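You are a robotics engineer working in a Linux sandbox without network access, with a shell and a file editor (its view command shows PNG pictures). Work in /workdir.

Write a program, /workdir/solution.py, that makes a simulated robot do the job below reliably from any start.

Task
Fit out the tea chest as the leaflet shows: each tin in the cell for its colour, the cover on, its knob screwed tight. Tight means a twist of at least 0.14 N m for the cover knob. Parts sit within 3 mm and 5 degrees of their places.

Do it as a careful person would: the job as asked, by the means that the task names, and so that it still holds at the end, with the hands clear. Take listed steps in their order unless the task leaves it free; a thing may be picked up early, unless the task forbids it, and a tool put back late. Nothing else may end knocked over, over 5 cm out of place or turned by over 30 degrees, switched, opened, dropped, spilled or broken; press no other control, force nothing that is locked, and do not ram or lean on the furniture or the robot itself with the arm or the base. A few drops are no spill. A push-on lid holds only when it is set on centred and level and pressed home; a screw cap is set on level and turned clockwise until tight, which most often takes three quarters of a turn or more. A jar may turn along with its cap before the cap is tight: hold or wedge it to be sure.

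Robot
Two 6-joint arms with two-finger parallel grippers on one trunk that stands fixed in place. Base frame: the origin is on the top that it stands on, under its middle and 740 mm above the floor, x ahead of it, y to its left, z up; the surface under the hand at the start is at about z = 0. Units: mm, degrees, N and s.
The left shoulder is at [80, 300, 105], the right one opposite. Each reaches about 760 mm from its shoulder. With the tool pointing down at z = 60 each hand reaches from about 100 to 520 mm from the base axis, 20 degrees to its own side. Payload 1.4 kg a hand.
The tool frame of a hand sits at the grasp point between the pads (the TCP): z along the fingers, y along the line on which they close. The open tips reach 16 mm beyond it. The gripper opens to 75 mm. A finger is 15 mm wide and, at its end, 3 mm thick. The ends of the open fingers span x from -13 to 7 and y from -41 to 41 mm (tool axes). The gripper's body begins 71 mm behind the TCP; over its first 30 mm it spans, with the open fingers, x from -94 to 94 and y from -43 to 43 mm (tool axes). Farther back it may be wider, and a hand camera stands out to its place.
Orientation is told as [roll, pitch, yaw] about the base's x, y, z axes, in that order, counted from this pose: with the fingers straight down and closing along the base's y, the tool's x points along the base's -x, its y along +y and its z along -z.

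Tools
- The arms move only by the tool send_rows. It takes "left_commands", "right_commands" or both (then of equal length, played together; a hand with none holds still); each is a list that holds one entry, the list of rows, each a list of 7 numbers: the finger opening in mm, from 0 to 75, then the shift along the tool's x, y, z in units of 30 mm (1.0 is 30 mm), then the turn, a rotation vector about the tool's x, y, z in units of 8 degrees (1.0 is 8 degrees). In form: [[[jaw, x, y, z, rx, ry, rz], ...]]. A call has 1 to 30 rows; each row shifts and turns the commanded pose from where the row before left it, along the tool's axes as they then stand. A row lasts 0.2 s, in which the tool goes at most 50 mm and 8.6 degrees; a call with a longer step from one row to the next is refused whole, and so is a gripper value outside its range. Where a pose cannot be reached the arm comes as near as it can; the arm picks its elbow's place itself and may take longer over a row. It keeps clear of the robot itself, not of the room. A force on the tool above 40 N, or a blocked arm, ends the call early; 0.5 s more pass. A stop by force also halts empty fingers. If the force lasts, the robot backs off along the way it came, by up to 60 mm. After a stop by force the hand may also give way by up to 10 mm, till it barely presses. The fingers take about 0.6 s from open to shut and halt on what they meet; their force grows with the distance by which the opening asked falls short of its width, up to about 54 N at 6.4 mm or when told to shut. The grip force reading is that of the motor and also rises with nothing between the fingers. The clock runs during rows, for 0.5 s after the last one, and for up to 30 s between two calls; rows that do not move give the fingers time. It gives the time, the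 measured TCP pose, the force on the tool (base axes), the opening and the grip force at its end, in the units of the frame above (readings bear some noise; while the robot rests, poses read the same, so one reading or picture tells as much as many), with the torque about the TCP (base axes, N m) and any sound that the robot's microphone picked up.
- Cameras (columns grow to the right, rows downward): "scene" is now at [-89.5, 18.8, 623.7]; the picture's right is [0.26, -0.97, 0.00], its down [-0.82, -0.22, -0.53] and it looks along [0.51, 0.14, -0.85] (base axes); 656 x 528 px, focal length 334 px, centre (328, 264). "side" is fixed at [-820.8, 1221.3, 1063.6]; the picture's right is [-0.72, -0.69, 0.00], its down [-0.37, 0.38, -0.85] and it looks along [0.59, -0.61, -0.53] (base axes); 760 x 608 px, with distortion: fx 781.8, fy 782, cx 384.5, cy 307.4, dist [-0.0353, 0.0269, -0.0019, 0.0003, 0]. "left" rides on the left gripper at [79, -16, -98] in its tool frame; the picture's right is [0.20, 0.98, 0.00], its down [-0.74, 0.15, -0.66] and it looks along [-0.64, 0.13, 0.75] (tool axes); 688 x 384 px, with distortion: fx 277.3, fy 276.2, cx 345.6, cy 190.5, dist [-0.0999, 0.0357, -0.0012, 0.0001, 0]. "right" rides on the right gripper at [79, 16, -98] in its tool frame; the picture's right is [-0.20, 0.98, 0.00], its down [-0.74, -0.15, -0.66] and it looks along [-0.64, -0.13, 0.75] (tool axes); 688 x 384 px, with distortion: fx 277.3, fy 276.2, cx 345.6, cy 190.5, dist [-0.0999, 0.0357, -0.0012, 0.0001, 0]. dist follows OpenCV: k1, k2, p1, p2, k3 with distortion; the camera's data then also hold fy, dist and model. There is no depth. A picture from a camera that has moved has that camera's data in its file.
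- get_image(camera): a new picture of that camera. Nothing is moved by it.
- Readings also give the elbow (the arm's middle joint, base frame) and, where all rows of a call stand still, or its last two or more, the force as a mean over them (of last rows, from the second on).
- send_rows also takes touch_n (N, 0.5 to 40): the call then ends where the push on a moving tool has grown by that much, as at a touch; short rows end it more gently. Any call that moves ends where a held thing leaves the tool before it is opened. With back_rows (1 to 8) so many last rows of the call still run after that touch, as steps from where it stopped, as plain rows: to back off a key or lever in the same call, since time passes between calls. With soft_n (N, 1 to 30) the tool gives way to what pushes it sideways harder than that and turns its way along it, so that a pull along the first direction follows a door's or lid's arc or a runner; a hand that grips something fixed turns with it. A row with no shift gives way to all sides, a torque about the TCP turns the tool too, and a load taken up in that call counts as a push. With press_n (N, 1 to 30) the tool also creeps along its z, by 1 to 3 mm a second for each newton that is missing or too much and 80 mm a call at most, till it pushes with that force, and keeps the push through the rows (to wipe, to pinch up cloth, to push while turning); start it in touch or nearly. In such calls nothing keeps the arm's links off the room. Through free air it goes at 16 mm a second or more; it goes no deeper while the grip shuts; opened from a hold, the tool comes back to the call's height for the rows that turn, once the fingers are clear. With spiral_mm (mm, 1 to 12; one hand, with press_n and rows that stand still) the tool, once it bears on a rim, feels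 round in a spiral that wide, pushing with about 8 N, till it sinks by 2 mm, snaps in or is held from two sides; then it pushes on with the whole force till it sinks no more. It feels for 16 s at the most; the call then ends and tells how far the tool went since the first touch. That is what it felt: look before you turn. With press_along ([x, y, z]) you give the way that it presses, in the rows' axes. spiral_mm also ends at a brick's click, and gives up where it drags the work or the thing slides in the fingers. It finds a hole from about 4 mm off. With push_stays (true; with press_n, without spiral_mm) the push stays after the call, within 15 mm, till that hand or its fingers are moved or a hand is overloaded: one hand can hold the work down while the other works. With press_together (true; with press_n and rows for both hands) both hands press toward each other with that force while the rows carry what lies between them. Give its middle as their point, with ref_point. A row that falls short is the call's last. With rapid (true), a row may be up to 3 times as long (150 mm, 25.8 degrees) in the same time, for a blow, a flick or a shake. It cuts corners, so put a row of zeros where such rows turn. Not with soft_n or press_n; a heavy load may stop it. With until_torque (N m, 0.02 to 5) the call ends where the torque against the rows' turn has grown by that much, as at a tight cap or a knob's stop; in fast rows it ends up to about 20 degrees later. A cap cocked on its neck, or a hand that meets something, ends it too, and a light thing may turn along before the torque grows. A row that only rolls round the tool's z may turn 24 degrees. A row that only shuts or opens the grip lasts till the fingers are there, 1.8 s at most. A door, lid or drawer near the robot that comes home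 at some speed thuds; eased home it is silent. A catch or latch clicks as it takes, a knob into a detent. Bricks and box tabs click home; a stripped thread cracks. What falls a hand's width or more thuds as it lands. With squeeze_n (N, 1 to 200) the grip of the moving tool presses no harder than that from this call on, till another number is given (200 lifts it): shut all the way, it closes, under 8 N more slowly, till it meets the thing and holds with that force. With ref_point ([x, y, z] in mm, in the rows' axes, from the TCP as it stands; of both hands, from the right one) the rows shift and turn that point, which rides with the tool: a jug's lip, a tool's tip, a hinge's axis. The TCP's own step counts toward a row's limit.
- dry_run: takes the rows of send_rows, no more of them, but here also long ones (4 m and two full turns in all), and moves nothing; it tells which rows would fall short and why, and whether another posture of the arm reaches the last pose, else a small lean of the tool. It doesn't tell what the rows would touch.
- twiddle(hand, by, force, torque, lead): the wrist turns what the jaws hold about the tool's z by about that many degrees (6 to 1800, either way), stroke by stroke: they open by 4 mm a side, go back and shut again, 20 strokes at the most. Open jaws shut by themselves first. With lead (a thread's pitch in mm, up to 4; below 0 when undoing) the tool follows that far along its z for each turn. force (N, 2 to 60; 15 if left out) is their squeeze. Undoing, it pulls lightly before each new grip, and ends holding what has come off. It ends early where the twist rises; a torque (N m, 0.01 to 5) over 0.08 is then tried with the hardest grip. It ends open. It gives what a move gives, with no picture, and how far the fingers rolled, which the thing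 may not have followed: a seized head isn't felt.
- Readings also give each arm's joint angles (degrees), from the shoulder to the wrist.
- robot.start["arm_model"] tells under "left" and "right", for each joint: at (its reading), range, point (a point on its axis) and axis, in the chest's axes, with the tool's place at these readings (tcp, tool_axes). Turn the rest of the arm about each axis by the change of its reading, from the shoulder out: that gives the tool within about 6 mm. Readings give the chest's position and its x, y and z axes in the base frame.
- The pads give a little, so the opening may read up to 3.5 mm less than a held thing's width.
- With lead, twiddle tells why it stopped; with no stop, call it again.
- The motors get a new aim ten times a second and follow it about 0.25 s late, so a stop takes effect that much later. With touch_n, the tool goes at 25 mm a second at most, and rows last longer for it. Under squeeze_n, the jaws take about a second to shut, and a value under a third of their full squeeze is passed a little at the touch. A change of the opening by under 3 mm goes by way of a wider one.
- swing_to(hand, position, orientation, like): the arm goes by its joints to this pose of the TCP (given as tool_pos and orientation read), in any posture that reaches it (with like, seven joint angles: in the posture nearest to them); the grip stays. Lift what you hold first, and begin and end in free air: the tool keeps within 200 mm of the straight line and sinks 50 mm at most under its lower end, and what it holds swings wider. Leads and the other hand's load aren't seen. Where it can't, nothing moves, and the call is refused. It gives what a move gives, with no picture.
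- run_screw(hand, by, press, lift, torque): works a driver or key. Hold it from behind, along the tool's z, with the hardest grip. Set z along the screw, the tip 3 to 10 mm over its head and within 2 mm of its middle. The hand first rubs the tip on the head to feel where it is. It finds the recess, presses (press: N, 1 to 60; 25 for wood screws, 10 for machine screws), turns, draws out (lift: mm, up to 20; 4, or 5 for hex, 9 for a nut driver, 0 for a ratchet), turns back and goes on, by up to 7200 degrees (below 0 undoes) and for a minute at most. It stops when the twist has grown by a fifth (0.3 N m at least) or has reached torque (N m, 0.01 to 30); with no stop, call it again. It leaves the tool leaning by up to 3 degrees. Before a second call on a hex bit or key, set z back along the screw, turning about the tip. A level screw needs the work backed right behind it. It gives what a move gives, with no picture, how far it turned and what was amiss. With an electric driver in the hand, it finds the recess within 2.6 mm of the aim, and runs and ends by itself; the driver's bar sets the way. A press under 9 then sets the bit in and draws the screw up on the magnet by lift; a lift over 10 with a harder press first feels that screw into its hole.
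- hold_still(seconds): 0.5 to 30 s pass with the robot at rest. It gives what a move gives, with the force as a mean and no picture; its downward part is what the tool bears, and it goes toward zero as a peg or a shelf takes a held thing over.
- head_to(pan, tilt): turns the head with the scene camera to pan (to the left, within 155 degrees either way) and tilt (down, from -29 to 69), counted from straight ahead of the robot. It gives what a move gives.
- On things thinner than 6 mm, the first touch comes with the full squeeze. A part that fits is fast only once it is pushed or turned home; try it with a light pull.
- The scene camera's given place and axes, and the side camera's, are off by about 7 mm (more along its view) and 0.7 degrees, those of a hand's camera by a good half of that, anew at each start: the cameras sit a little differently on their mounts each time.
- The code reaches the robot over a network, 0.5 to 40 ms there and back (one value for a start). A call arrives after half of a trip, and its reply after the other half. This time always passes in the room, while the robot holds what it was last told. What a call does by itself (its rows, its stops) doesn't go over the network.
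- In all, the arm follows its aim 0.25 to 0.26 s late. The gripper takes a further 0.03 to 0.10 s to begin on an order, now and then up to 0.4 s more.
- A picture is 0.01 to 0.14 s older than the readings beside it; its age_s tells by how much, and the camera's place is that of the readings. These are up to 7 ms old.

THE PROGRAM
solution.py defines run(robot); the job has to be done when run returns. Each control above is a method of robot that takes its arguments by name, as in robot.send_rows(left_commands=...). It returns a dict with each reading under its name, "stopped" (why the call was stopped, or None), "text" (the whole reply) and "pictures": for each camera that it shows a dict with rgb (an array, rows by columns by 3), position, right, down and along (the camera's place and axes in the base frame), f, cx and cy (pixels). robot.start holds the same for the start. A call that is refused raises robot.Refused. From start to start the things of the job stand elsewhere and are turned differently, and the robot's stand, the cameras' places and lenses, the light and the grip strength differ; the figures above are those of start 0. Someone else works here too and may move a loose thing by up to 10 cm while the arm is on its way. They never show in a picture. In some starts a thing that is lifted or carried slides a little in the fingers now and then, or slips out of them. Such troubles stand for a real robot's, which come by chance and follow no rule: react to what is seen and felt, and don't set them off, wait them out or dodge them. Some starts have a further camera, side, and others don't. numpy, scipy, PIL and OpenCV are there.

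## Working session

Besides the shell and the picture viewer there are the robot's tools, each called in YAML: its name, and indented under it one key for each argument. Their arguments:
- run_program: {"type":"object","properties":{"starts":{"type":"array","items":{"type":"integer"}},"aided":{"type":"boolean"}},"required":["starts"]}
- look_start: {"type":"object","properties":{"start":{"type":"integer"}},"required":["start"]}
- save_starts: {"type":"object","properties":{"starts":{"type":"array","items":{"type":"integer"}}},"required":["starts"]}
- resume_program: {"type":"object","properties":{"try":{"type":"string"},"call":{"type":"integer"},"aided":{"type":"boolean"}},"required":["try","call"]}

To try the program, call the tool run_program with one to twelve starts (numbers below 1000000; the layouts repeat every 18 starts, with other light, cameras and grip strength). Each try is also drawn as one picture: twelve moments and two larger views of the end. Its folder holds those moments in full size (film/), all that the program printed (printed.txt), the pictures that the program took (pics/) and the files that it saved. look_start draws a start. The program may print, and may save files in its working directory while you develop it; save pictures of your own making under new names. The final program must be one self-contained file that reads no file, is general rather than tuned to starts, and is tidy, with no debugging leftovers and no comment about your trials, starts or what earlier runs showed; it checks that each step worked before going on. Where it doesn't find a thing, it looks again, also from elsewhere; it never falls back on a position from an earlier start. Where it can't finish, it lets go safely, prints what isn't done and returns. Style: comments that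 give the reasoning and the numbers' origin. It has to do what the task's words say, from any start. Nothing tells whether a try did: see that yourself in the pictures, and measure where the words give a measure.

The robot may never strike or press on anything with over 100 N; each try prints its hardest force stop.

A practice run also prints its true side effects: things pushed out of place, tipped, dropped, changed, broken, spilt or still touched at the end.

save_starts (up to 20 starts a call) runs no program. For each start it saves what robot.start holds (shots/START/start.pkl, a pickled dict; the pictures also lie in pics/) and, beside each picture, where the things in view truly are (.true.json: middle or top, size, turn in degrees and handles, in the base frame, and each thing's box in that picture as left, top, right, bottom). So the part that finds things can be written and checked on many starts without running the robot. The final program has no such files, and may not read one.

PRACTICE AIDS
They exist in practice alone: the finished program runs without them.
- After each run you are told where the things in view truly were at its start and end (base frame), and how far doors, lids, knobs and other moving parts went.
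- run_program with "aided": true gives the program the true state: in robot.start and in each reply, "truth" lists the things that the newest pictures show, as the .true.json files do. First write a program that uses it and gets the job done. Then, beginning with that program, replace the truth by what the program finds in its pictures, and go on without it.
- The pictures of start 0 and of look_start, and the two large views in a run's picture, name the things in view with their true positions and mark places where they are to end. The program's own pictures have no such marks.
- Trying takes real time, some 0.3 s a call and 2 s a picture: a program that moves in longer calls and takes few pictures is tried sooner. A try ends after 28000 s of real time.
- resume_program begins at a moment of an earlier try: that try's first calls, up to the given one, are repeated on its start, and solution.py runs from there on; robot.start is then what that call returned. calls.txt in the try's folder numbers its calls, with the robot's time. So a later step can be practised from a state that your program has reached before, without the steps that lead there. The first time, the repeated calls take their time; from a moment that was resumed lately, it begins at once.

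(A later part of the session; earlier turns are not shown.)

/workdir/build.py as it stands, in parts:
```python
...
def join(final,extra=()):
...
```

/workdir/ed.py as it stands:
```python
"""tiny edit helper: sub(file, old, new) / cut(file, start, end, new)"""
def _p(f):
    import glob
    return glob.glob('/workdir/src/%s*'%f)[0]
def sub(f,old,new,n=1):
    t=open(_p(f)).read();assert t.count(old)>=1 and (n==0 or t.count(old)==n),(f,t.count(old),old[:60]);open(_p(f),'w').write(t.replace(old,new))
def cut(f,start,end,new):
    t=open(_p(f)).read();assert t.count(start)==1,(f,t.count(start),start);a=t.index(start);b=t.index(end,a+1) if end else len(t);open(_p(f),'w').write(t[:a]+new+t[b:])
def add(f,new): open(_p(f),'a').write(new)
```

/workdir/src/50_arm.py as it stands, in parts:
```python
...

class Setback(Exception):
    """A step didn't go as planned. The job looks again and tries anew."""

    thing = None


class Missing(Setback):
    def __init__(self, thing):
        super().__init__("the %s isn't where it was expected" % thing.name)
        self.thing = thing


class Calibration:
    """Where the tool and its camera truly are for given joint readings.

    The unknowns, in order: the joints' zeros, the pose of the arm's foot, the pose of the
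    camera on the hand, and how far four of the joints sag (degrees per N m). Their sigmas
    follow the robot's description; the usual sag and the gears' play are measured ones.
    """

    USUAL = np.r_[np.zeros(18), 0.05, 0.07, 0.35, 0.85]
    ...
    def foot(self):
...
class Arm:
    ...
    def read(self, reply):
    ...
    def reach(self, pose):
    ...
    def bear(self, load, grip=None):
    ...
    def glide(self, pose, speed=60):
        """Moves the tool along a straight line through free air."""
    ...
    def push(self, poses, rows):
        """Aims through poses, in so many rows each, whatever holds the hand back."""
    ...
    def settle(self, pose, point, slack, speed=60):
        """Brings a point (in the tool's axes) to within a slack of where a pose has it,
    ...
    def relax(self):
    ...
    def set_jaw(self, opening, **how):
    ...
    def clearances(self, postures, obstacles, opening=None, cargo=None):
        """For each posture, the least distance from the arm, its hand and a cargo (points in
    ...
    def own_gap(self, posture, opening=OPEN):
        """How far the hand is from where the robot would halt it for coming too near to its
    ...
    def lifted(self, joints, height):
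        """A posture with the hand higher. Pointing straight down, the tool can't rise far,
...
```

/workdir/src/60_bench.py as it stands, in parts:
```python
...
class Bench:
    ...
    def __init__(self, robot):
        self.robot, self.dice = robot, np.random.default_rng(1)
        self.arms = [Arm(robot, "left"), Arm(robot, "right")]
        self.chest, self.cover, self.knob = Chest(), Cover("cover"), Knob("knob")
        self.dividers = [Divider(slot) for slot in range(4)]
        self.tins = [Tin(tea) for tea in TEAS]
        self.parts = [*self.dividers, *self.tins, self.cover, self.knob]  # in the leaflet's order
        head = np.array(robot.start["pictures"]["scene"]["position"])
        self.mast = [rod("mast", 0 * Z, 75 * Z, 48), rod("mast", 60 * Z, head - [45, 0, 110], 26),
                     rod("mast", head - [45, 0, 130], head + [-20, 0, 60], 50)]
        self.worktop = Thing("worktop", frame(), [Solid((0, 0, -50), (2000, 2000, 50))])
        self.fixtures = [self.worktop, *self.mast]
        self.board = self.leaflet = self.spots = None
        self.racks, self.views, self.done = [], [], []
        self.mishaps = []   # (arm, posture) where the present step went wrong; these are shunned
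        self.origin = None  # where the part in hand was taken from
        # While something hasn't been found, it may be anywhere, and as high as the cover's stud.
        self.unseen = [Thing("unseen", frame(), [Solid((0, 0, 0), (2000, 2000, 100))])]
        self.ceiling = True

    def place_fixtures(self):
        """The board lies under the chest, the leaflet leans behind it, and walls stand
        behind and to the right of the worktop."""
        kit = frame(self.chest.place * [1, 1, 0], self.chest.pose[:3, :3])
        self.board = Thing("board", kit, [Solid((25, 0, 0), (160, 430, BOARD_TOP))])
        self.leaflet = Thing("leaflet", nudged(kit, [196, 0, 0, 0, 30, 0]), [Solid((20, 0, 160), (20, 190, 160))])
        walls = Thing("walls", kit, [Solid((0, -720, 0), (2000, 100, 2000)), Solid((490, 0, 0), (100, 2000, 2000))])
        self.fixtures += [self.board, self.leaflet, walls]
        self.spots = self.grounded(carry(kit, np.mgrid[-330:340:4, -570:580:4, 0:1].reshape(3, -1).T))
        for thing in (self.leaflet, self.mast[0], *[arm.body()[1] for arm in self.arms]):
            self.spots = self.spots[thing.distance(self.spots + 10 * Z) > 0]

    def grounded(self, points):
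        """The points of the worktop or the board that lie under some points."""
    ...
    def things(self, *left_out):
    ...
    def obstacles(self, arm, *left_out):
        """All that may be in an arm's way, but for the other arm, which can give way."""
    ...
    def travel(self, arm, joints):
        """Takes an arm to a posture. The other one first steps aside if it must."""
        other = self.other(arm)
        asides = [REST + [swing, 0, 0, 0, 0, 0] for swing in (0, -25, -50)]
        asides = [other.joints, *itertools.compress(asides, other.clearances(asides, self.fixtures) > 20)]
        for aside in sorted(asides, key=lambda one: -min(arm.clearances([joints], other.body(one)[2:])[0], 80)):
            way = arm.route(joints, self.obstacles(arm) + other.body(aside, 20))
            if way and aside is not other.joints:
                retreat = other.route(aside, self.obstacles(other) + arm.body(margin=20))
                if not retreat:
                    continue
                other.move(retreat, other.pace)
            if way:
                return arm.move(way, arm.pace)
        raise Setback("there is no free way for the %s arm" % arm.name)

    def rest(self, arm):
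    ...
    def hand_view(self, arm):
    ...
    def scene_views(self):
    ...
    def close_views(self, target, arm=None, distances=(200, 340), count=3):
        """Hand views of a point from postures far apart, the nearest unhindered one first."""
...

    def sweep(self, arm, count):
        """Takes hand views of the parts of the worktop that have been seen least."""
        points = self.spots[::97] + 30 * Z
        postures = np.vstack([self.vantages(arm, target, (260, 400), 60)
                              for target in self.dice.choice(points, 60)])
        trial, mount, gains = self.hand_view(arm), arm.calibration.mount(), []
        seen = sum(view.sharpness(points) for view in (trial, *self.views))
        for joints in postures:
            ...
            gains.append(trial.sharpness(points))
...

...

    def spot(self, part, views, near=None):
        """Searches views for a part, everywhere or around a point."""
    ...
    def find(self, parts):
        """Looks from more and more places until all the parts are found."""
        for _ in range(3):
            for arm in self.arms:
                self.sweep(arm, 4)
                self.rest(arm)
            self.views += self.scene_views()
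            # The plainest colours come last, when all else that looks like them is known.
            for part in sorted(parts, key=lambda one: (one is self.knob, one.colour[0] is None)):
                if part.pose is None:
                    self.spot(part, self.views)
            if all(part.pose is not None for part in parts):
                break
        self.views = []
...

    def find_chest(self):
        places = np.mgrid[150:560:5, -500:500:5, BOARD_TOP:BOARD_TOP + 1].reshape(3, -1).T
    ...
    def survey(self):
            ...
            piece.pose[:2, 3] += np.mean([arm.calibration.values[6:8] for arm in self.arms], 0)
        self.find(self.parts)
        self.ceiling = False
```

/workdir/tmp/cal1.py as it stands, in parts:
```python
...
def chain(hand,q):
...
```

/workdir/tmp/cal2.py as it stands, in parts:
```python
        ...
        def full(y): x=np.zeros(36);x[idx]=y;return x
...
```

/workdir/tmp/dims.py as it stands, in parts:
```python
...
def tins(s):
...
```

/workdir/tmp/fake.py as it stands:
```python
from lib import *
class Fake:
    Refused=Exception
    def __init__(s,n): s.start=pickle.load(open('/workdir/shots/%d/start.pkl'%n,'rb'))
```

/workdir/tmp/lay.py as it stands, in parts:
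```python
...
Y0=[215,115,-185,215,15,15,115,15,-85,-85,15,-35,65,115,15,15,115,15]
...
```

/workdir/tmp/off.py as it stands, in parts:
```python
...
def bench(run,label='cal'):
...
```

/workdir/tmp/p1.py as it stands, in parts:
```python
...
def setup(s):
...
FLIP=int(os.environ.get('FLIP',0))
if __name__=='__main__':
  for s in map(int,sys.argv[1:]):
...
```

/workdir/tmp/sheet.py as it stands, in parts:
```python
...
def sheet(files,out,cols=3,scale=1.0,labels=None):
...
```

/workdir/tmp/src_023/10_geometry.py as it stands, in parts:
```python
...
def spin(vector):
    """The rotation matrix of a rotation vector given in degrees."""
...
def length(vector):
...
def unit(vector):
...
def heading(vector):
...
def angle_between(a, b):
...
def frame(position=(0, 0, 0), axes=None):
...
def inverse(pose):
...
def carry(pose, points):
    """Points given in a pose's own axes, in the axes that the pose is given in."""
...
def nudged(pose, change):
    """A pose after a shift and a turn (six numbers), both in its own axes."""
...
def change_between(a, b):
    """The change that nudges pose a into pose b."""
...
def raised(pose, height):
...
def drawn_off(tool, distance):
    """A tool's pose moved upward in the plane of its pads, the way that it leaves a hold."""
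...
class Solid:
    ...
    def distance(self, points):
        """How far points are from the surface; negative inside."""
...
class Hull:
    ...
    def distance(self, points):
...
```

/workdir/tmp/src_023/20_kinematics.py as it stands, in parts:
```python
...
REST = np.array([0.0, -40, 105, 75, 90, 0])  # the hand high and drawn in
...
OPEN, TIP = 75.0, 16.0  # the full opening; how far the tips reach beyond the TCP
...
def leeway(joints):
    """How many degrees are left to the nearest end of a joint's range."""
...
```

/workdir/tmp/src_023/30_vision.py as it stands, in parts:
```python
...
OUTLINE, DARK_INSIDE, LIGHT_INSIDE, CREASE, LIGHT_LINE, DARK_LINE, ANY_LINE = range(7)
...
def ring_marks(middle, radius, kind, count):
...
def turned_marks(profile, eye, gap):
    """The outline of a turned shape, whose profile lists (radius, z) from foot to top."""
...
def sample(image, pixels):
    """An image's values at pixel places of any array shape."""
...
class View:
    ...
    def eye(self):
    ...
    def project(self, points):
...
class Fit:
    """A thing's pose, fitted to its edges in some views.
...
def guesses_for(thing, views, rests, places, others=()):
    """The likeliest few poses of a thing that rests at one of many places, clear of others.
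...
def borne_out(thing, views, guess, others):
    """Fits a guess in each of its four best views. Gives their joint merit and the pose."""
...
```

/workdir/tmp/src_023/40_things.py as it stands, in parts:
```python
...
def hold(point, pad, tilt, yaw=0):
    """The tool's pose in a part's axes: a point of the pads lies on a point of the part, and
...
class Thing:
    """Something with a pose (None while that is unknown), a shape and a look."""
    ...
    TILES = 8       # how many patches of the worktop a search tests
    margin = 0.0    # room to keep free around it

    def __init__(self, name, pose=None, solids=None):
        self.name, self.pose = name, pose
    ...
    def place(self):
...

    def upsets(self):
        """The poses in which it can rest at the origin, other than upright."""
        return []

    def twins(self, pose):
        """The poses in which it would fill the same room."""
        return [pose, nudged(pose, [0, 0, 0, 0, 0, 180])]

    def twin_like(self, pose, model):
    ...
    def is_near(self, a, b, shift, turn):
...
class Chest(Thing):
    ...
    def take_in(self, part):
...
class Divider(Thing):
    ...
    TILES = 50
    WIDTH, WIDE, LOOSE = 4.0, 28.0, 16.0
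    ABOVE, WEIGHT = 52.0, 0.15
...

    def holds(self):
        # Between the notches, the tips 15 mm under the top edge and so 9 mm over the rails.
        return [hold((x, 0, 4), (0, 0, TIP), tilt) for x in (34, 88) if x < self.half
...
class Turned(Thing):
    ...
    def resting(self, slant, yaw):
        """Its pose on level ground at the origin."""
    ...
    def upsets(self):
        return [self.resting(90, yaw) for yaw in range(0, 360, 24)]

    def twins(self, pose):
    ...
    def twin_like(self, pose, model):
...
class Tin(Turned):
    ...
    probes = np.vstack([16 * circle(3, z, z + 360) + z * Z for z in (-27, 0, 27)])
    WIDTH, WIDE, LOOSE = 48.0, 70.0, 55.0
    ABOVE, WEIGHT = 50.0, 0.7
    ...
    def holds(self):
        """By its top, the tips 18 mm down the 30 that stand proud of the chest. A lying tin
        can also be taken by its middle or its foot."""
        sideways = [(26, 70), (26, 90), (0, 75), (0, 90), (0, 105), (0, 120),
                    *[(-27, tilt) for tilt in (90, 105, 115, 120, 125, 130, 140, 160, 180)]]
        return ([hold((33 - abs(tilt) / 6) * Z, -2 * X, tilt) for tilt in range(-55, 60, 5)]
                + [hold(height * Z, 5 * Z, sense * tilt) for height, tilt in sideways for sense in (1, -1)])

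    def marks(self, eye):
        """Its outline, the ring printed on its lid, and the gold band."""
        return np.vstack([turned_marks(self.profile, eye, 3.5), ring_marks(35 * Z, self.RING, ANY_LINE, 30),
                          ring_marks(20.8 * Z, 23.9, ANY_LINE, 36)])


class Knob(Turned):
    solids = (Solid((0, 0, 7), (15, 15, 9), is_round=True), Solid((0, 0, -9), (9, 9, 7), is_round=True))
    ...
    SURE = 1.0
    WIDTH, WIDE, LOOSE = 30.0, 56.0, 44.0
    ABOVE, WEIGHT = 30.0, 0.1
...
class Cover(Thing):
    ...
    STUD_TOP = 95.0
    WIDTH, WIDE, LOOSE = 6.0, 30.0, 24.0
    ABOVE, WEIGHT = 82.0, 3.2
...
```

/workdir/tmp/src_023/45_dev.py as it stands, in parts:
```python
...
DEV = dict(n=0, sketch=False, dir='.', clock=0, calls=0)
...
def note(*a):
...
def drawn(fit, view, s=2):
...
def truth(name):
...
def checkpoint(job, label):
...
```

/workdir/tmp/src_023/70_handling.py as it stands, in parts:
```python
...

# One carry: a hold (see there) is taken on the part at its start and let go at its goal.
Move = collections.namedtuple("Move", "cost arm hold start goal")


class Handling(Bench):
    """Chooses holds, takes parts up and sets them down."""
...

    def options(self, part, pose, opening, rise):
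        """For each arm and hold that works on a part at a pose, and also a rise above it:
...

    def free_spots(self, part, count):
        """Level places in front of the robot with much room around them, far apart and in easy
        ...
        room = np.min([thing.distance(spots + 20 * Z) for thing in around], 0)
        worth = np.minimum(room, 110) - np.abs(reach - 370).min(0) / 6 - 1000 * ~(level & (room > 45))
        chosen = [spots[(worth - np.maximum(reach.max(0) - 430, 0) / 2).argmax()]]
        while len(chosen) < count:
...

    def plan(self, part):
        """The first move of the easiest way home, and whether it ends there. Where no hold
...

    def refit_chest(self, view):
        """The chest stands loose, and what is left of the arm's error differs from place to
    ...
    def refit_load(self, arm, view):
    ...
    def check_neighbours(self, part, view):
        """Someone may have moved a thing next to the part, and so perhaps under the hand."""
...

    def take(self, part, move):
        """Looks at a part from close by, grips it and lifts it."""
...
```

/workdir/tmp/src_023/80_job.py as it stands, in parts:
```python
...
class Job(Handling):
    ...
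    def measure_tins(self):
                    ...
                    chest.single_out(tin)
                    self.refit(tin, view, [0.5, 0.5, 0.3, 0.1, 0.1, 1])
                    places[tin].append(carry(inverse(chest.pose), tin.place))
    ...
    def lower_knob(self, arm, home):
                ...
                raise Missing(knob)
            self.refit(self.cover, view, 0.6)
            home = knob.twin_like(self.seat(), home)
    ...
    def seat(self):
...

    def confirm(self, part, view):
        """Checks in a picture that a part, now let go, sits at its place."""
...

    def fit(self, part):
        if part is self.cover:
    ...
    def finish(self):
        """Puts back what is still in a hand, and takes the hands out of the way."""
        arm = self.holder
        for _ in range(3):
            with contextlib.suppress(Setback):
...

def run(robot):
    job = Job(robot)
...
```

```bash
cd /workdir && cat > tmp/x.py <<'EOF'
from ed import *
# things
sub('40','''    def twins(self, pose):
        """The poses in which it would fill the same room."""
''','''    def leanings(self):
        """The attitudes that it may have when it has fallen on or against something."""
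        return []

    def variants(self, pose, ground):
        """What a rough pose over a point of the ground may stand for: guesses for a close
        fit, each with its doubt and a handicap."""
        return [(pose, self.DOUBT, 0)]

    def openings(self, hold):
        """The least and the greatest opening with which a hold is taken or left."""
        return self.LOOSE, self.WIDE

    def twins(self, pose):
        """The poses in which it would fill the same room."""
''')
sub('40','''    def holds(self):
        # Between the notches,''','''    def variants(self, pose, ground):
        # Its long edges fit as well when it is shifted along them.
        return [(pose @ frame(shift * X), self.DOUBT, 0.03 * bool(shift)) for shift in range(-32, 33, 8)]

    def holds(self):
        # Between the notches,''')
sub('40','''        return [self.resting(90, yaw) for yaw in range(0, 360, 24)]
''','''        return [self.resting(90, yaw) for yaw in range(0, 360, 24)] + [self.resting(180, 0)]

    def leanings(self):
        return [frame(axes=spin(yaw * Z) @ spin(slant * Y))
                for slant, count in zip(range(0, 181, 30), (1, 6, 10, 12, 10, 6, 1))
                for yaw in np.arange(count) * 360 / count]

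    def variants(self, pose, ground):
        """One view tells little of its slant and height, so it is taken to rest on level
        ground unless it fits much better otherwise. It may also be the other way round."""
        variants = []
        for way, handicap in ((pose, 0), (pose @ frame(axes=spin(180 * Y)), 0.06)):
            variants.append((way, self.DOUBT, handicap + 0.08))
            slant = 90 * round(angle_between(way[:3, 2], Z) / 90)
            level = frame(ground) @ self.resting(slant, heading(way[:3, 2]))
            if self.is_near(level, way, 14, 25):
                doubt = np.array([[3, 3, 1.2], [0.6, 0.6, 5]]) @ np.abs(level[:3, :3])
                variants.append((level, doubt.ravel(), handicap))
        return variants
''')
sub('40','''    def upsets(self):
        return super().upsets() + [self.resting(180, 0)]

''','')
sub('40','''        can also be taken by its middle or its foot."""
        sideways = [(26, 70), (26, 90), (0, 75), (0, 90), (0, 105), (0, 120),
''','''        can also be taken by its middle or its foot, or, where its sides are hemmed in, by its ends."""
        sideways = [(26, 70), (26, 90), (0, 60), (0, 75), (0, 90), (0, 105), (0, 120), (0, 130),
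''')
sub('40','''for height, tilt in sideways for sense in (1, -1)])
''','''for height, tilt in sideways for sense in (1, -1)]
                + [frame(axes=spin(90 * sense * X)) @ hold(5 * Z, 5 * Z, 0) for sense in (1, -1)])

    def openings(self, hold):
        return (OPEN, OPEN) if abs(hold[2, 1]) > 0.7 else (self.LOOSE, self.WIDE)
''')
sub('40','WIDTH, WIDE, LOOSE = 4.0, ','WIDE, LOOSE = ');sub('40','WIDTH, WIDE, LOOSE = 48.0, ','WIDE, LOOSE = ');sub('40','WIDTH, WIDE, LOOSE = 30.0, ','WIDE, LOOSE = ');sub('40','WIDTH, WIDE, LOOSE = 6.0, ','WIDE, LOOSE = ')

# bench
cut('60','    def spot(self, part, views, near=None):','    def find_chest(self):','''    def perches(self, others, near):
        """Places near a point for the middle of something that rests on or against others."""
        places = near * [1, 1, 0] + np.mgrid[-200:200:6, -200:200:6, 18:140:6].reshape(3, -1).T
        others = [other for other in others if other.distance(near * [1, 1, 0]) < 240]
        room = np.min([other.distance(places) for other in (*others, self.leaflet)], 0)
        return places[(room > 12) & (room < 40)]

    def spot(self, part, near, radius):
        """Searches the views for a part, within a radius of a point. Gives merit and pose."""
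        others = self.things(part)
        searches = [(part.rests(), self.spots), (part.upsets(), self.spots)]
        if part.leanings() and part.last_seen is not None:
            searches.append((part.leanings(), self.perches(others, part.last_seen)))
        merit, pose = 0, None
        for handicap, (rests, places) in zip((0, 0, 0.05), searches):
            places = places[length((places - near)[:, :2]) < radius]
            if rests and len(places) and merit < part.SURE:
                for guess in guesses_for(part, self.views, rests, places, others):
                    verdict, fitted = borne_out(part, self.views, guess, others)
                    if verdict - handicap > merit:
                        merit, pose = verdict - handicap, fitted
        for view in self.views:
            view.matches.clear()  # they take much memory
        note('spot', part.name, '%.2f' % merit, None if pose is None else (pose[:3, 3], pose[:3, 2]))  #DEV
        return merit, pose

    def pin_down(self, part):
        """Searches all views for a part. A doubtful find is looked at from close by."""
        for _ in range(2):
            merit, pose = self.spot(part, 0 * Z, np.inf)
            if merit < 0.15:
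                break
            if merit < 0.68:
                self.views += self.close_views(carry(pose, part.probes.mean(0)), count=2)
                merit, pose = self.spot(part, pose[:3, 3], 70)
            if merit > part.ENOUGH:
                part.pose = pose
                break
        return part.pose is not None

    def find(self, parts):
        """Looks from more and more places until all the parts are found."""
        for _ in range(3):
            for arm in self.arms:
                with contextlib.suppress(Setback):
                    self.rest(arm)
            self.views += self.scene_views()
            # The plainest colours come last, when all else that looks like them is known.
            parts = [part for part in sorted(parts, key=lambda one: (one is self.knob, one.colour[0] is None))
                     if not self.pin_down(part)]
            if not parts:
                break
            for arm in self.arms:
                self.sweep(arm)

    def find_again(self, part):
        """Looks for a part that has been moved or has fallen: first around its last place."""
        if part.pose is not None:
            part.last_seen, part.pose = self.grounded(part.place), None
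        self.views, self.ceiling = [], True
        for arm in self.arms:
            if not arm.load:
                arm.jaw = OPEN  # the fingers then hide least
        if part.last_seen is not None:
            self.views += self.close_views(part.last_seen + 30 * Z, distances=(260, 400))
        if not (self.views and self.pin_down(part)):
            self.find([part])
        self.views, self.ceiling = [], part.pose is None
        if part.pose is None:
            raise Missing(part)

''')
sub('60','def sweep(self, arm, count):','def sweep(self, arm, count=4):')
sub('60','''        self.find(self.parts)
        self.ceiling = False
''','''        for arm in self.arms:
            self.sweep(arm)
            self.rest(arm)
        self.find(self.parts)
        self.views, self.ceiling = [], False
''')
sub('60','np.mgrid[-330:340:4,','np.mgrid[-410:340:4,')
sub('60','for swing in (0, -25, -50)]','for swing in (0, -25, -50, -80)]')
sub('40','''    margin = 0.0    # room to keep free around it
''','''    margin = 0.0    # room to keep free around it
    last_seen = None  # where it was before it went missing
''')

# handling
cut('70','# One carry:','class Handling','''# One carry: a hold (see there) is taken on the part at its start and let go at its goal.
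Move = collections.namedtuple("Move", "cost arm hold start goal is_last")


''')
cut('70','    def options(self, part, pose, opening, rise):','    def free_spots(','''    def awkwardness(self, arm, part, tools, opening, rise):
        """For some poses of the tool, how awkward it is to hold a part there and to draw off
        by a rise: near 0 in plenty of room, about 10 where it is tight, inf where it can't be."""
        costs, postures = np.full(len(tools), np.inf), {}
        # The hand comes from above, and its pads lean by 30 degrees at most.
        for number in np.flatnonzero((tools[:, 2, 2] < -0.45) & (np.abs(tools[:, 2, 1]) < 0.52)):
            tool = tools[number]
            low = arm.calibration.joints(tool)
            high = arm.calibration.joints(drawn_off(tool, rise)) if leeway(low) > 3 else None
            if leeway(high) > 3:
                own = min(arm.own_gap(low, opening + 4), arm.own_gap(high, opening + 4)) if low[2] > 95 else 99
                if own > 3:
                    postures[number] = low
                    costs[number] = (12 / min(leeway(low), leeway(high)) + 8 * np.exp(-own / 6)
                                     + 15 * (1 + tool[2, 2]) + 8 * abs(tool[2, 1])
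                                     + max(0, 55 - high[2]) / 3  # stretched out, the arm aims badly
                                     + 10 * (opening == OPEN)    # no room to spare between the pads
                                     + sum(8 * np.exp(-length(low - joints) / 40)
                                           for one, joints in self.mishaps if one is arm))
        if postures:
            near = [thing for thing in self.obstacles(arm, part) if thing.distance(tools[0, :3, 3]) < 400]
            gaps = arm.gaps(postures.values(), near, opening + 4)
            costs[list(postures)] += np.where(gaps > 0, 7 * np.exp(-gaps / 3) + 2 * np.exp(-gaps / 12), np.inf).sum(0)
        return costs

    def options(self, part, pose, rise=HOVER):
        """For each arm and hold that works on a part at a pose: how awkward it is, and on
        which twin of the pose it is least so."""
        twins, holds, options = np.array(part.twins(pose)), np.array(self.holds(part)), {}
        openings = np.array([part.openings(hold)[0] for hold in holds])
        for arm, opening in itertools.product(self.arms, set(openings)):
            numbers = np.flatnonzero(openings == opening)
            tools = (twins @ holds[numbers, None]).reshape(-1, 4, 4)
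            costs = self.awkwardness(arm, part, tools, opening, rise).reshape(len(numbers), -1)
            options.update({(arm, number): (cost.min(), twins[cost.argmin()])
                            for number, cost in zip(numbers, costs) if cost.min() < np.inf})
        return options

''')
cut('70','    def plan(self, part):','    def refit_chest(','''    def plan(self, part, ends):
        """The first move of the easiest way to one of some ends, each given by its options.
        Where no hold serves both there and here, the part is set down on the way, standing
        or lying, and taken anew."""
        taking = {(self.holder, 0): (0, part.pose)} if self.holder else self.options(part, part.pose)
        holds, stops = self.holds(part), []
        onward = collections.defaultdict(lambda: (np.inf, None, False))  # from each hold: cost, goal, is_last

        def offer(options, further, is_last):
            for key, (cost, twin) in options.items():
                if cost + further < onward[key][0]:
                    onward[key] = cost + further, twin, is_last

        def easiest(options):
            return min((Move(cost + onward[key][0], key[0], holds[key[1]], twin, *onward[key][1:])
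                        for key, (cost, twin) in options.items()),
                       key=lambda move: move.cost, default=Move(np.inf, *[None] * 5))

        for end in ends:
            offer(end, 0, True)
        for rests, bearable in ((part.rests(), 20), (part.upsets(), 32)):
            if taking and isinstance(part, Turned) and easiest(taking).cost > bearable:
                stops += self.stops(part, rests)
                for stop in stops * 3:  # up to three stops in a row, each counting 5
                    offer(stop, 5 + easiest(stop).cost, False)
        move = easiest(taking)
        note('plan', part.name, len(taking), '%.1f' % move.cost, *(() if move.cost == np.inf else (move.arm.name, 'home' if move.is_last else (move.goal[:3, 3].round(), move.goal[:3, 2]), 'tilt %.0f' % angle_between(move.hold[:3, 2], -Z), move.hold[:3, 3].round(), move.arm.calibration.joints(move.start @ move.hold).round(), move.arm.calibration.joints(move.goal @ move.hold).round())))  #DEV
        return move

    def stops(self, part, rests):
        """The options of a part at some free spots."""
        return [self.options(part, frame(spot) @ rest) for spot in self.free_spots(part, 4) for rest in rests]

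    def make_room(self, part):
        """Sets aside a tin or the knob if that makes a part much easier to take."""
        def ease():
            return min((cost for cost, _ in self.options(part, part.pose).values()), default=np.inf)

        cramped = ease()
        for other in self.things(part):
            if isinstance(other, Turned) and other.distance(part.place) < 200:
                pose, other.pose = other.pose, None
                freed, other.pose = ease(), pose
                if freed + 10 < cramped:
                    move = self.plan(other, self.stops(other, other.rests() + other.upsets()[:-1:3]))
                    if move.cost < 40:
                        self.take(other, move)
                        self.set_down(move.arm, move.goal)
                        return True
        return False

    # ------------------------------------------------------------ measuring on the way

    def refit(self, part, view, doubt=None):
        """Corrects a part's pose from a close view. False if it isn't about there."""
        variants = part.variants(part.pose, self.grounded(part.place)) if doubt is None else [(part.pose, doubt, 0)]
        fits = {Fit(part, [view], guess, doubt, self.things(part)): handicap for guess, doubt, handicap in variants}
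        fit = max(fits, key=lambda one: (one.share + one.merit) / 2 - fits[one])
        pose = part.twin_like(fit.pose, part.pose)
        note('refit', part.name, change_between(part.pose, pose).round(1), fit.count, 'merit %.2f share %.2f exposed %.2f' % (fit.merit, fit.share, fit.exposed), np.array([f.share for f in fits]))  #DEV
        # A glare may bleach it and the fingers may hide much of it, so its edges count most.
        is_there = fit.merit > part.ENOUGH or fit.share > 0.65 and fit.merit > 0.15
        if is_there:
            part.pose = pose
        return is_there

''')
cut('70','    def take(self, part, move):',None,'''    def sight(self, part, move):
        """Brings the hand over a part and measures the part from there."""
        arm, part.pose = move.arm, move.start
        least = part.openings(move.hold)[0]

        def awkwardness():
            return self.awkwardness(arm, part, np.array([part.pose @ move.hold]), least, self.HOVER)[0]

        planned, hover = awkwardness(), arm.reach(drawn_off(part.pose @ move.hold, self.HOVER))
        # The wider the fingers are open, the less of the part they hide.
        arm.jaw = max(np.linspace(OPEN, least, 5), key=lambda jaw: min(self.room(arm, part, hover, jaw), 14))
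        self.travel(arm, arm.lifted(hover, 20))
        for _ in range(3):
            expected = part.pose
            arm.glide(drawn_off(part.pose @ move.hold, self.HOVER))
            view = self.hand_view(arm)
            if not self.refit(part, view):
                raise Missing(part)
            if awkwardness() > planned + 6:
                raise Setback("the %s lies otherwise than it seemed" % part.name)
            if part.is_near(part.pose, expected, 4, 4):
                break
        self.check_neighbours(part, view)

    def room(self, arm, part, posture, opening):
        return min(arm.clearances([posture], self.obstacles(arm, part, self.worktop, self.board), opening)[0],
                   2 * arm.own_gap(posture, opening))

    def take(self, part, move):
        """Grips a part and lifts it."""
        arm = move.arm
        self.attempt = arm, arm.reach(move.start @ move.hold)
        self.sight(part, move)
        tool, (least, most) = part.pose @ move.hold, part.openings(move.hold)
        # The fingers go down half way between the part and whatever is beside it.
        arm.jaw = max(np.linspace(most, least, 5),
                      key=lambda jaw: min(self.room(arm, part, arm.reach(tool), jaw), 3 + (jaw - least) / 2))
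        arm.settle(drawn_off(tool, self.HOVER - 8), TIP * Z, 1.0 + (arm.jaw - least) / 12)
        arm.glide(tool, 40)
        miss = change_between(tool, arm.tool)
        note('at hold', miss.round(1), arm.jaw)  #DEV
        if length(miss[:3]) > 6:
            raise Setback("the fingers don't get round the %s" % part.name)
        if length(miss[[0, 2]]) > 1.5:
            arm.settle(tool, TIP * Z, 1.0)
        self.origin = arm.tool
        arm.set_jaw(0)
        note('gripped', arm.opening, change_between(self.origin, arm.tool).round(1))  #DEV
        if arm.is_empty:
            raise Missing(part)
        # Closing centres the part between the pads, and leaves it as it was along them.
        along = change_between(self.origin, tool) * [1, 0, 1, 0, 1, 0]
        arm.bear(part, nudged(np.eye(4), along) @ inverse(move.hold))
        if part in self.dividers and part.rails:
            self.racks.append(Thing("rack", part.pose, part.rails))
            part.rails = []
        self.attempt, self.fumbles = (arm, arm.reach(move.goal @ move.hold)), 0
        arm.glide(drawn_off(arm.tool, self.HOVER - 8), 50)

    def let_go(self, arm, opening, rise):
        """Takes the strain off the arm, so that it doesn't spring, opens and draws off."""
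        arm.relax()
        arm.bear(None)
        arm.set_jaw(opening)
        arm.glide(drawn_off(arm.tool, rise), 50)

    def set_down(self, arm, goal):
        self.travel(arm, arm.reach(drawn_off(goal @ inverse(arm.grip), self.HOVER - 8)))
        self.refit_load(arm, self.hand_view(arm))
        self.lower(arm, goal @ inverse(arm.grip))

    def put_back(self, arm):
        self.travel(arm, arm.reach(drawn_off(self.origin, self.HOVER - 8)))
        arm.settle(drawn_off(self.origin, 20), TIP * Z, 1.0)
        self.lower(arm, self.origin)

    def lower(self, arm, tool):
        """Lowers the load until it bears on the ground, and lets go of it."""
        arm.push([raised(tool, 6), raised(tool, -7)], 4)
        if arm.tool[2, 3] > tool[2, 3] + 8:  # it is caught on an edge, as a divider on its rack
            arm.push([raised(tool, -7) @ frame(aside * Y) for aside in (7, -7, 0)], 4)
        self.let_go(arm, arm.load.openings(inverse(arm.grip))[1], self.HOVER)
''')
sub('70','''        worth = np.minimum(room, 110) - np.abs(reach - 370).min(0) / 6 - 1000 * ~(level & (room > 45))
''','''        worth = (np.minimum(room, 110) - np.abs(reach - 370).min(0) / 6 - length(spots - part.place) / 15
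                 - 1000 * ~(level & (room > 45)))
''')
sub('60','''        self.origin = None  # where the part in hand was taken from
''','''        self.attempt = None  # the same for what is being tried now
        self.origin = None  # the tool's pose where the part in hand was taken
        self.fumbles = 0    # how many setbacks there have been since
''')

# job
sub('80','self.refit(tin, view, [0.5, 0.5, 0.3, 0.1, 0.1, 1])','self.refit(tin, view, [1.5, 1.5, 0.6, 0.5, 0.5, 0.01])')
sub('80','self.refit(self.cover, view, 0.6)','self.refit(self.cover, view, 0.6 * self.cover.DOUBT)')
cut('80','    def confirm(self, part, view):','    def fit(self, part):','''    def place_of(self, part):
        """The pose that a part should have once it is put in. The knob then rests on its thread."""
        return raised(self.seat(), 4) if part is self.knob else self.chest.pose @ part.home

    def confirm(self, part, views):
        """Checks, in some views or else from further places, that a part sits where it should."""
        for view in itertools.chain(views, self.close_views(carry(self.place_of(part), part.probes.mean(0)))):
            if part is self.knob or self.refit_chest(view):
                part.pose = home = part.twin_like(self.place_of(part), part.pose)
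                if self.refit(part, view, [2, 2, 2, 1, 1, 1]) and part.is_near(part.pose, home, 5, 4):
                    return
                note('confirm', part.name, False, change_between(home, part.pose))  #DEV
        raise Missing(part)

    def bring(self, part):
        """Brings a part to its place, in as many moves as that takes."""
        for _ in range(6):
            if not self.holder and part.is_near(part.pose, self.place_of(part), 7, 6):
                return self.confirm(part, [])
            move = self.plan(part, [self.options(part, self.place_of(part), part.ABOVE)])
            if move.cost > 35 and not self.holder and self.make_room(part):
                continue
            if move.cost == np.inf:
                raise Setback("no hold brings the %s to its place" % part.name, part)
            if not self.holder:
                self.take(part, move)
                checkpoint(self, 'held ' + part.name)  #DEV
            if move.is_last:
                put = {Divider: self.insert_divider, Tin: self.lower_tin, Cover: self.lower_cover,
                       Knob: self.lower_knob}[type(part)]
                put(move.arm, move.goal)
                return self.confirm(part, [self.hand_view(move.arm)])
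            self.set_down(move.arm, move.goal)
        raise Setback("the %s doesn't come into a hold that takes it to its place" % part.name)

    def back_out(self):
        """Gets the hands out of whatever they were at."""
        for arm in self.arms:
            if not arm.load and arm.jaw == 0:
                arm.set_jaw(min(arm.opening + 10, OPEN), squeeze_n=200)
            if arm.tool[2, 3] < 140:
                with contextlib.suppress(Setback):
                    arm.move([arm.lifted(arm.joints, height) for height in (15, 30, 45)], 50)

    def recover(self, part, doubtful):
        """After a setback: puts back a load that keeps failing, and looks again for what is in doubt."""
        arm = self.holder
        load = arm and arm.load
        self.back_out()
        checkpoint(self, 'recover')  #DEV
        self.fumbles += 1
        if self.holder and (self.fumbles > 2 or load is not part):
            self.put_back(arm)
        elif self.holder:
            self.refit_load(arm, self.hand_view(arm))
        for thing in (self.chest, *self.parts):
            is_lost = thing.pose is None and thing in (self.chest, part)
            if (is_lost or thing in (doubtful, load)) and not (self.holder and thing is load):
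                self.find_again(thing)

    def persist(self, step, part):
        """Does a step, and after each setback looks again and begins it anew."""
        self.mishaps, setback = [], Missing(part) if part.pose is None else None
        for _ in range(10):
            self.attempt = None
            try:
                if setback:
                    self.recover(part, setback.thing)
                return step()
            except Setback as latest:
                note('SETBACK', latest, truth(part.name))  #DEV
                setback = latest
                if self.attempt and not setback.thing:
                    self.mishaps.append(self.attempt)
        raise setback

''')
cut('80','''        arm = self.holder
        for _ in range(3):''','def run(robot):','''        for _ in range(3):
            with contextlib.suppress(Setback, self.robot.Refused):
                self.back_out()
                if self.holder:
                    self.put_back(self.holder)
                for arm in self.arms:
                    self.rest(arm)
                return


''')
cut('50','class Setback(Exception):','class Calibration:','''class Setback(Exception):
    """A step didn't go as planned, perhaps because a thing isn't where it was thought to be."""

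    def __init__(self, reason, thing=None):
        super().__init__(reason)
        self.thing = thing


class Missing(Setback):
    def __init__(self, thing):
        super().__init__("the %s isn't where it was expected" % thing.name, thing)


''')
EOF
PYTHONPATH=. python3 tmp/x.py && ./build.py lib && cat > tmp/r1.py <<'EOF'
from off import *
DEV['dir']='/workdir/tmp'; open('/workdir/tmp/log.txt','w')
def rel(job,s,c): 
    from lay import Y0
    return carry(job.board.pose,np.array(c,float)-[338,Y0[s%18],0])
job,_=bench('023_start24','shortdivider2'); p=job.dividers[3]
job.refit(p,load('023_start24',223)); print(p.place,rel(job,24,[248,415,27]))
for s in (18,20,21,23,26):
    run='023_start%d'%s
    for k,(lab,nxt) in enumerate((('cal','heldlongdivider'),('longdivider','heldshortdivider1'),('shortdivider1','heldshortdivider2'))):
        job,n=bench(run,lab); m=bench(run,nxt)[1]
        job.refit(job.dividers[k],load(run,max(x for x in numbers(run) if x<m)))
job,_=bench('023_start23','earlgreytin'); p=job.tins[6]
job.refit(p,load('023_start23',485)); print(p.place,rel(job,23,[156,-290,35]))
job,_=bench('023_start21','berrytin'); p=job.tins[7]
for n in (549,552,568,571,574,591,605,608):
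    p.pose=frame([145.7,283.7,0])@p.resting(90,138); job.refit(p,load('023_start21',n)); print(p.place,p.pose[:3,2],rel(job,21,[148,298,24]))
EOF
cd tmp && python3 r1.py; sed 's/  */ /g; s/\. / /g' log.txt | cut -c1-170
```

```text
[250.95 409.14  28.34] [251.42 409.58  27.  ]
[ 165.69 -280.66   34.33] [ 167.61 -282.35   35.  ]
[147.75 290.3   25.1 ] [-0.73  0.68  0.01] [147.47 286.17  24.  ]
[147.31 290.37  24.5 ] [-0.73  0.68  0.02] [147.47 286.17  24.  ]
[149.3  287.44  22.48] [-0.74  0.67 -0.  ] [147.47 286.17  24.  ]
[149.53 287.56  22.39] [-0.74  0.67 -0.  ] [147.47 286.17  24.  ]
[149.35 287.55  22.49] [-0.74  0.67 -0.01] [147.47 286.17  24.  ]
[149.91 293.34  24.42] [-0.74  0.67  0.01] [147.47 286.17  24.  ]
[149.27 287.21  22.5 ] [-0.75  0.67 -0.01] [147.47 286.17  24.  ]
[149.34 287.64  22.81] [-0.74  0.67  0.  ] [147.47 286.17  24.  ]
[219 0] refit short divider 3 [27.7 -0.8 0.5 1.7 0.2 -0.1] 97 merit 0.93 share 0.93 exposed 1.00 [0.47 0.5 0.53 0.57 0.62 0.64 0.93 0.88 0.91]
[115 0] refit long divider [ 1.7 -1.3 0.3 -0.2 -0.2 0.1] 99 merit 0.94 share 0.94 exposed 0.81 [0.83 0.88 0.92 0.93 0.94 0.95 0.77 0.73 0.72]
[151 0] refit short divider 1 [ 7.4 -1.3 -0.4 1 0 0.6] 64 merit 1.00 share 1.00 exposed 0.81 [0.49 0.46 0.5 1 1 1 1 0.71 0.7 ]
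[188 0] refit short divider 2 [ 9.5 -2.2 0.2 0.9 -0.4 -0 ] 76 merit 0.96 share 0.96 exposed 1.00 [0.46 0.46 0.49 0.7 0.96 0.96 0.96 0.75 0.75]
[116 0] refit long divider [-33.9 -1.7 -0.1 1.1 0.4 -0.1] 102 merit 0.79 share 0.79 exposed 0.72 [0.79 0.77 0.73 0.73 0.76 0.73 0.73 0.68 0.67]
[149 0] refit short divider 1 [ 1.6 0.3 1 -0 -0.2 0.4] 92 merit 0.88 share 0.88 exposed 1.00 [0.64 0.67 0.71 0.74 0.88 0.88 0.89 0.67 0.67]
[183 0] refit short divider 2 [ 1.3 0.1 0.5 -0.6 0.2 0.1] 100 merit 0.96 share 0.96 exposed 1.00 [0.57 0.62 0.75 0.96 0.96 0.96 0.95 0.72 0.72]
[115 0] refit long divider [-36.1 -0.2 -0.9 2 1.2 0 ] 103 merit 0.76 share 0.76 exposed 0.76 [0.76 0.73 0.73 0.72 0.73 0.72 0.61 0.6 0.56]
[157 0] refit short divider 1 [ 4.6 0.9 -0.3 1.7 0.2 -0.2] 90 merit 0.87 share 0.87 exposed 1.00 [0.44 0.5 0.72 0.87 0.87 0.87 0.87 0.73 0.64]
[194 0] refit short divider 2 [ 6.8 0.6 -0.1 1.1 -0 -0.1] 93 merit 0.89 share 0.89 exposed 1.00 [0.54 0.61 0.65 0.9 0.89 0.89 0.9 0.78 0.72]
[115 0] refit long divider [-0.9 -0.4 0.1 0.7 -0.1 0.2] 154 merit 0.87 share 0.87 exposed 1.00 [0.7 0.74 0.83 0.87 0.87 0.78 0.76 0.74 0.73]
[150 0] refit short divider 1 [ 1 -0.2 -0.1 1.3 -0.2 0.1] 100 merit 0.96 share 0.96 exposed 1.00 [0.58 0.63 0.77 0.96 0.96 0.96 0.79 0.78 0.68]
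[183 0] refit short divider 2 [ 1.9 -1.1 -0.1 0.7 0.2 0.1] 103 merit 0.99 share 0.99 exposed 1.00 [0.61 0.66 0.71 0.99 0.99 0.99 0.79 0.75 0.69]
[115 0] refit long divider [ 1 0.1 0.1 -0.1 -0 -0.2] 175 merit 0.98 share 0.98 exposed 1.00 [0.77 0.79 0.85 0.98 0.98 0.99 0.88 0.88 0.85]
[151 0] refit short divider 1 [-3.7 -2.4 -0.6 -1.2 0.9 -0.2] 93 merit 0.89 share 0.89 exposed 1.00 [0.64 0.72 0.71 0.89 0.83 0.83 0.74 0.57 0.52]
[194 0] refit short divider 2 [-1.3 -1 -0.1 0.7 -0.6 0.2] 75 merit 0.95 share 0.95 exposed 1.00 [0.63 0.73 0.7 0.95 0.95 0.95 0.7 0.58 0.54]
[481 0] refit berry tin [-1.7 3.3 1.8 -0.4 -0.3 -0 ] 92 merit 0.72 share 0.72 exposed 1.00 [0.72 0.72 0.71 0.62]
[502 0] refit assam tin [-1.2 -6.3 2.9 0.9 -0.8 0 ] 76 merit 0.84 share 0.84 exposed 0.93 [0.81 0.84 0.71 0.72]
[502 0] refit assam tin [-0.6 -6 3.3 0.8 -0.9 0 ] 80 merit 0.86 share 0.86 exposed 0.93 [0.87 0.86 0.72 0.73]
[502 0] refit assam tin [ 1.4 -5.2 -0.2 0 0.1 -0 ] 85 merit 0.67 share 0.67 exposed 1.00 [0.64 0.67 0.56 0.56]
[502 0] refit assam tin [ 1.5 -5.4 -0.3 0 0.3 -0 ] 82 merit 0.65 share 0.65 exposed 1.00 [0.62 0.65 0.59 0.58]
[502 0] refit assam tin [ 1.4 -5.3 -0.1 -0 0.3 -0 ] 72 merit 0.73 share 0.73 exposed 0.76 [0.74 0.73 0.69 0.68]
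[502 0] refit assam tin [ -0.5 -10 3.3 0.2 -0.6 0 ] 82 merit 0.89 share 0.89 exposed 0.95 [0.87 0.89 0.73 0.71]
[502 0] refit assam tin [ 1.4 -5 -0.3 -0.3 0.7 0 ] 78 merit 0.60 share 0.60 exposed 1.00 [0.67 0.6 0.58 0.6 ]
[502 0] refit assam tin [ 1.1 -5.4 -0.1 0 -0.1 -0 ] 74 merit 0.75 share 0.75 exposed 0.77 [0.75 0.75 0.67 0.69]
```

```bash
cd /workdir && sed -i 's/0.03 \* bool(shift)/0.1 * bool(shift)/' src/40_things.py && ./build.py lib && cat > tmp/r2.py <<'EOF'
from off import *
DEV['dir']='/workdir/tmp'
job,_=bench('023_start21','berrytin'); p=job.tins[7]; ims=[]
for n in (568,605):
    p.pose=frame([149,287,0])@p.resting(90,138); v=load('023_start21',n); job.refit(p,v)
    e=carry(inverse(p.pose),v.eye); d=unit(e*[1,1,0])*23.9
    z=np.arange(17,25,.4); print(length(e),(sample(v.rgb,v.project(carry(p.pose,d+z[:,None]*Z)))@[1,0,-1]*100).round())
    ims.append(drawn(Fit(p,[v],p.pose,[1,1,1,.5,.5,.1]),v)[:420,450:1000])
sheet(ims,'/workdir/tmp/a.png',2)
EOF
cd tmp && python3 r2.py
```

```text
153.5209695860718 [-0.  0.  0.  0.  0.  3.  9. 18. 26. 30. 30. 25. 18. 12.  6.  2.  0. -0.  0.  0.]
150.57784878298875 [-0.  0.  1.  1.  2.  6. 14. 23. 31. 33. 30. 23. 16.  8.  2. -0. -0. -1. -1. -0.]
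```

View /workdir/tmp/a.png

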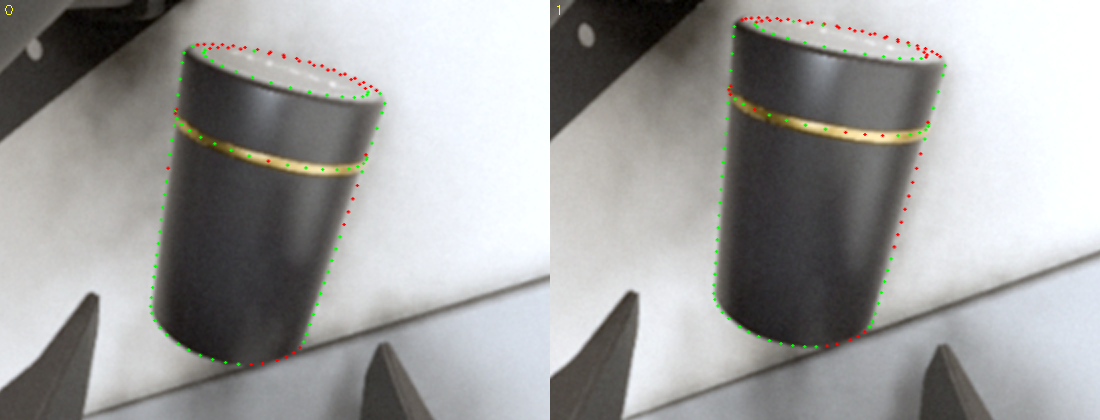

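```bash
cd /workdir && cat > tmp/x.py <<'EOF'
from ed import *
cut('40','''        """Its outline, the ring printed on its lid, and the gold band."""''','class Knob(','''        """Its outline, the gold band, and the ring printed on its lid, unless that is seen edge-on."""
        ring = ring_marks(35 * Z, self.RING, ANY_LINE, 30 * (angle_between(eye - 35 * Z, Z) < 70))
        return np.vstack([turned_marks(self.profile, eye, 3.5), ring_marks(20.8 * Z, 23.9, ANY_LINE, 44), ring])


''')
EOF
PYTHONPATH=. python3 tmp/x.py; ./build.py lib; python3 - <<'EOF'
t=open('/workdir/tmp/p1.py').read()
t=t[:t.index("if __name__")]+'''def routes(job,p,m):
    """'' if the ways to the hold and on to the goal exist"""
    arm=m.arm; out=''
    for a in job.arms: a.joints=REST.copy(); a.opening=a.jaw=60
    for a in job.arms: a.move=lambda way,speed,a=a: setattr(a,'joints',way[-1])
    try: job.travel(arm,arm.lifted(arm.reach(drawn_off(m.start@m.hold,38)),20))
    except Setback: out+='!A'
    arm.joints=arm.reach(drawn_off(m.start@m.hold,30)); arm.bear(p,inverse(m.hold)); arm.opening=p.openings(m.hold)[0]-8; arm.jaw=0
    try: job.travel(arm,arm.reach(drawn_off(m.goal@m.hold,p.ABOVE if m.is_last else 30)))
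    except Setback: out+='!B'
    arm.bear(None); return out
def brief(job,p):
    m=job.plan(p,[job.options(p,job.chest.pose@p.home,p.ABOVE)])
    if m.cost==np.inf: return 'FAIL'
    return '%s%d:%.0f%s'%(m.arm.name[0],angle_between(m.hold[:3,2],-Z)+.5,m.cost,'' if m.is_last else '>%d,%d,t%d'%(*m.goal[:2,3],angle_between(m.goal[:3,2],Z)))+routes(job,p,m)
def put(job,p):
    if p in job.dividers: job.racks.append(Thing('rack',p.pose,p.rails));job.chest.take_in(p)
    else:
        p.pose=job.chest.pose@p.home
        if p in job.tins: job.chest.take_in(p)
if __name__=='__main__':
  for s in map(int,sys.argv[1:]):
    job=setup(s);row=[];t0=time.time();note('START',s)
    for p in job.parts:
        row.append(brief(job,p)); put(job,p)
    print(s,Y0[s],' '.join(row),'%.0fs'%(time.time()-t0),flush=True)
'''
open('/workdir/tmp/p1.py','w').write(t)
EOF
cd tmp; export OMP_NUM_THREADS=1 OPENBLAS_NUM_THREADS=1; (timeout 550 python3 p1.py 0 1 2 3 4 5 6 7 8 > p_a.txt 2>&1 &  timeout 550 python3 p1.py 9 10 11 12 13 14 15 16 17 > p_b.txt 2>&1; wait); cat p_a.txt p_b.txt
```

```text
0 215 l5:3 l5:4 l5:3 l5:3 l5:3 l5:3 l10:4 l10:4 l25:6 r5:12>156,-103,t0 l5:6 l5:5 l20:4 l10:3 26s
1 115 l5:4 l5:4 l5:3 l5:3 r45:14 l5:4 r20:7 l15:4 FAIL r5:12>152,-59,t0 r5:12>152,-59,t0 r40:19>152,-59,t0 l20:4 l10:4 30s
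2 -185 r5:3 r15:7 r10:4 r10:4 r15:4 r0:4 r55:16 r5:3 r20:6 r45:24>168,-655,t0 r15:7 r15:7 r40:9 r10:3 22s
3 215 l5:3 l5:3 l5:3 l5:3 l40:12 l10:4 l10:3 l20:5 l5:3 l25:11 r15:13>152,69,t0 l5:6 l25:5 l10:4 24s
4 15 l15:6 l5:5 l5:4 l10:4 r30:8 r15:5 r15:4 r10:4 l10:5 r20:11 r15:8 r15:7 l20:4 l15:4 22s
5 15 l20:6 l5:3 l5:4 l10:4 r30:8 l15:4 r10:5 r10:4 r90:23>196,-483,t90 r20:11 r5:19>156,-51,t0 r15:8 l25:5 l155:52>368,493,t179 66s
6 115 l10:4 l5:3 l5:3 l5:3 r45:14 r35:10 l15:4 l10:4 l35:9 r5:12>152,-59,t0 r5:12>152,-59,t0 r15:10 l20:5 l10:4 28s
7 15 l15:6 l5:5 l5:4 l10:4 r30:7 r20:5 r15:4 r10:4 r25:6 l5:7 l15:8 r10:12 l20:4 l15:4 31s
8 -85 r5:4 l10:4 l20:7 r25:9 r10:9 r10:4 r5:3 r90:23>196,-583,t90 r10:3 r120:40>152,-63,t90 r15:7 r10:9 l35:7 r15:4 80s
9 -85 r5:4 l10:6 l20:7 r25:9 r15:4 r10:4 r10:3 r5:3 r10:4 r15:8 r15:7 r15:7 l35:7 l30:7 23s
10 15 l15:6 l5:5 l5:4 l10:4 r30:8 r15:5 r25:6 r10:4 r25:6 r20:11 l15:7 r15:8 l20:4 l15:6 21s
11 -35 r15:5 l5:4 l10:4 l20:7 r20:5 r15:4 r10:4 r0:4 l45:19 r15:8 r15:8 r15:7 l25:5 r15:5 21s
12 65 l10:4 l5:4 l5:4 l5:4 r35:11 r30:8 r30:7 r10:4 r35:9 r20:14>156,-113,t0 r20:11 r15:8 l20:4 l15:4 24s
13 115 l10:4 l5:3 l5:3 l5:3 l20:6 l10:3 r20:7 r15:6 l5:3 l5:5 r30:15>156,-63,t0 r15:10 l30:6 l10:5 26s
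14 15 l15:6 l5:3 l5:4 l10:4 r30:7 r10:7!B r15:5 r5:4 r15:6 r20:11 r15:8 r15:8 l20:5 l15:4 29s
15 15 l15:6 l5:5 l5:4 l10:4 l5:5 r90:24>280,-483,t90 r15:4 r90:24>384,-475,t90 l10:4 r20:11 r15:8 r15:8 l20:4 l15:5 69s
16 115 l10:4 l5:4 l5:3 l5:3 r45:14 l10:3 r20:7 l15:4 r40:13 r5:12>156,-119,t0 r90:31>152,-59,t90 r15:10 l25:5 l10:4 66s
17 15 l15:6 l5:4 l5:4 l10:4 r25:12 r15:5 r15:4 r10:3 l5:3 r20:11 r15:8 r15:8 l20:5 l15:4 25s
```

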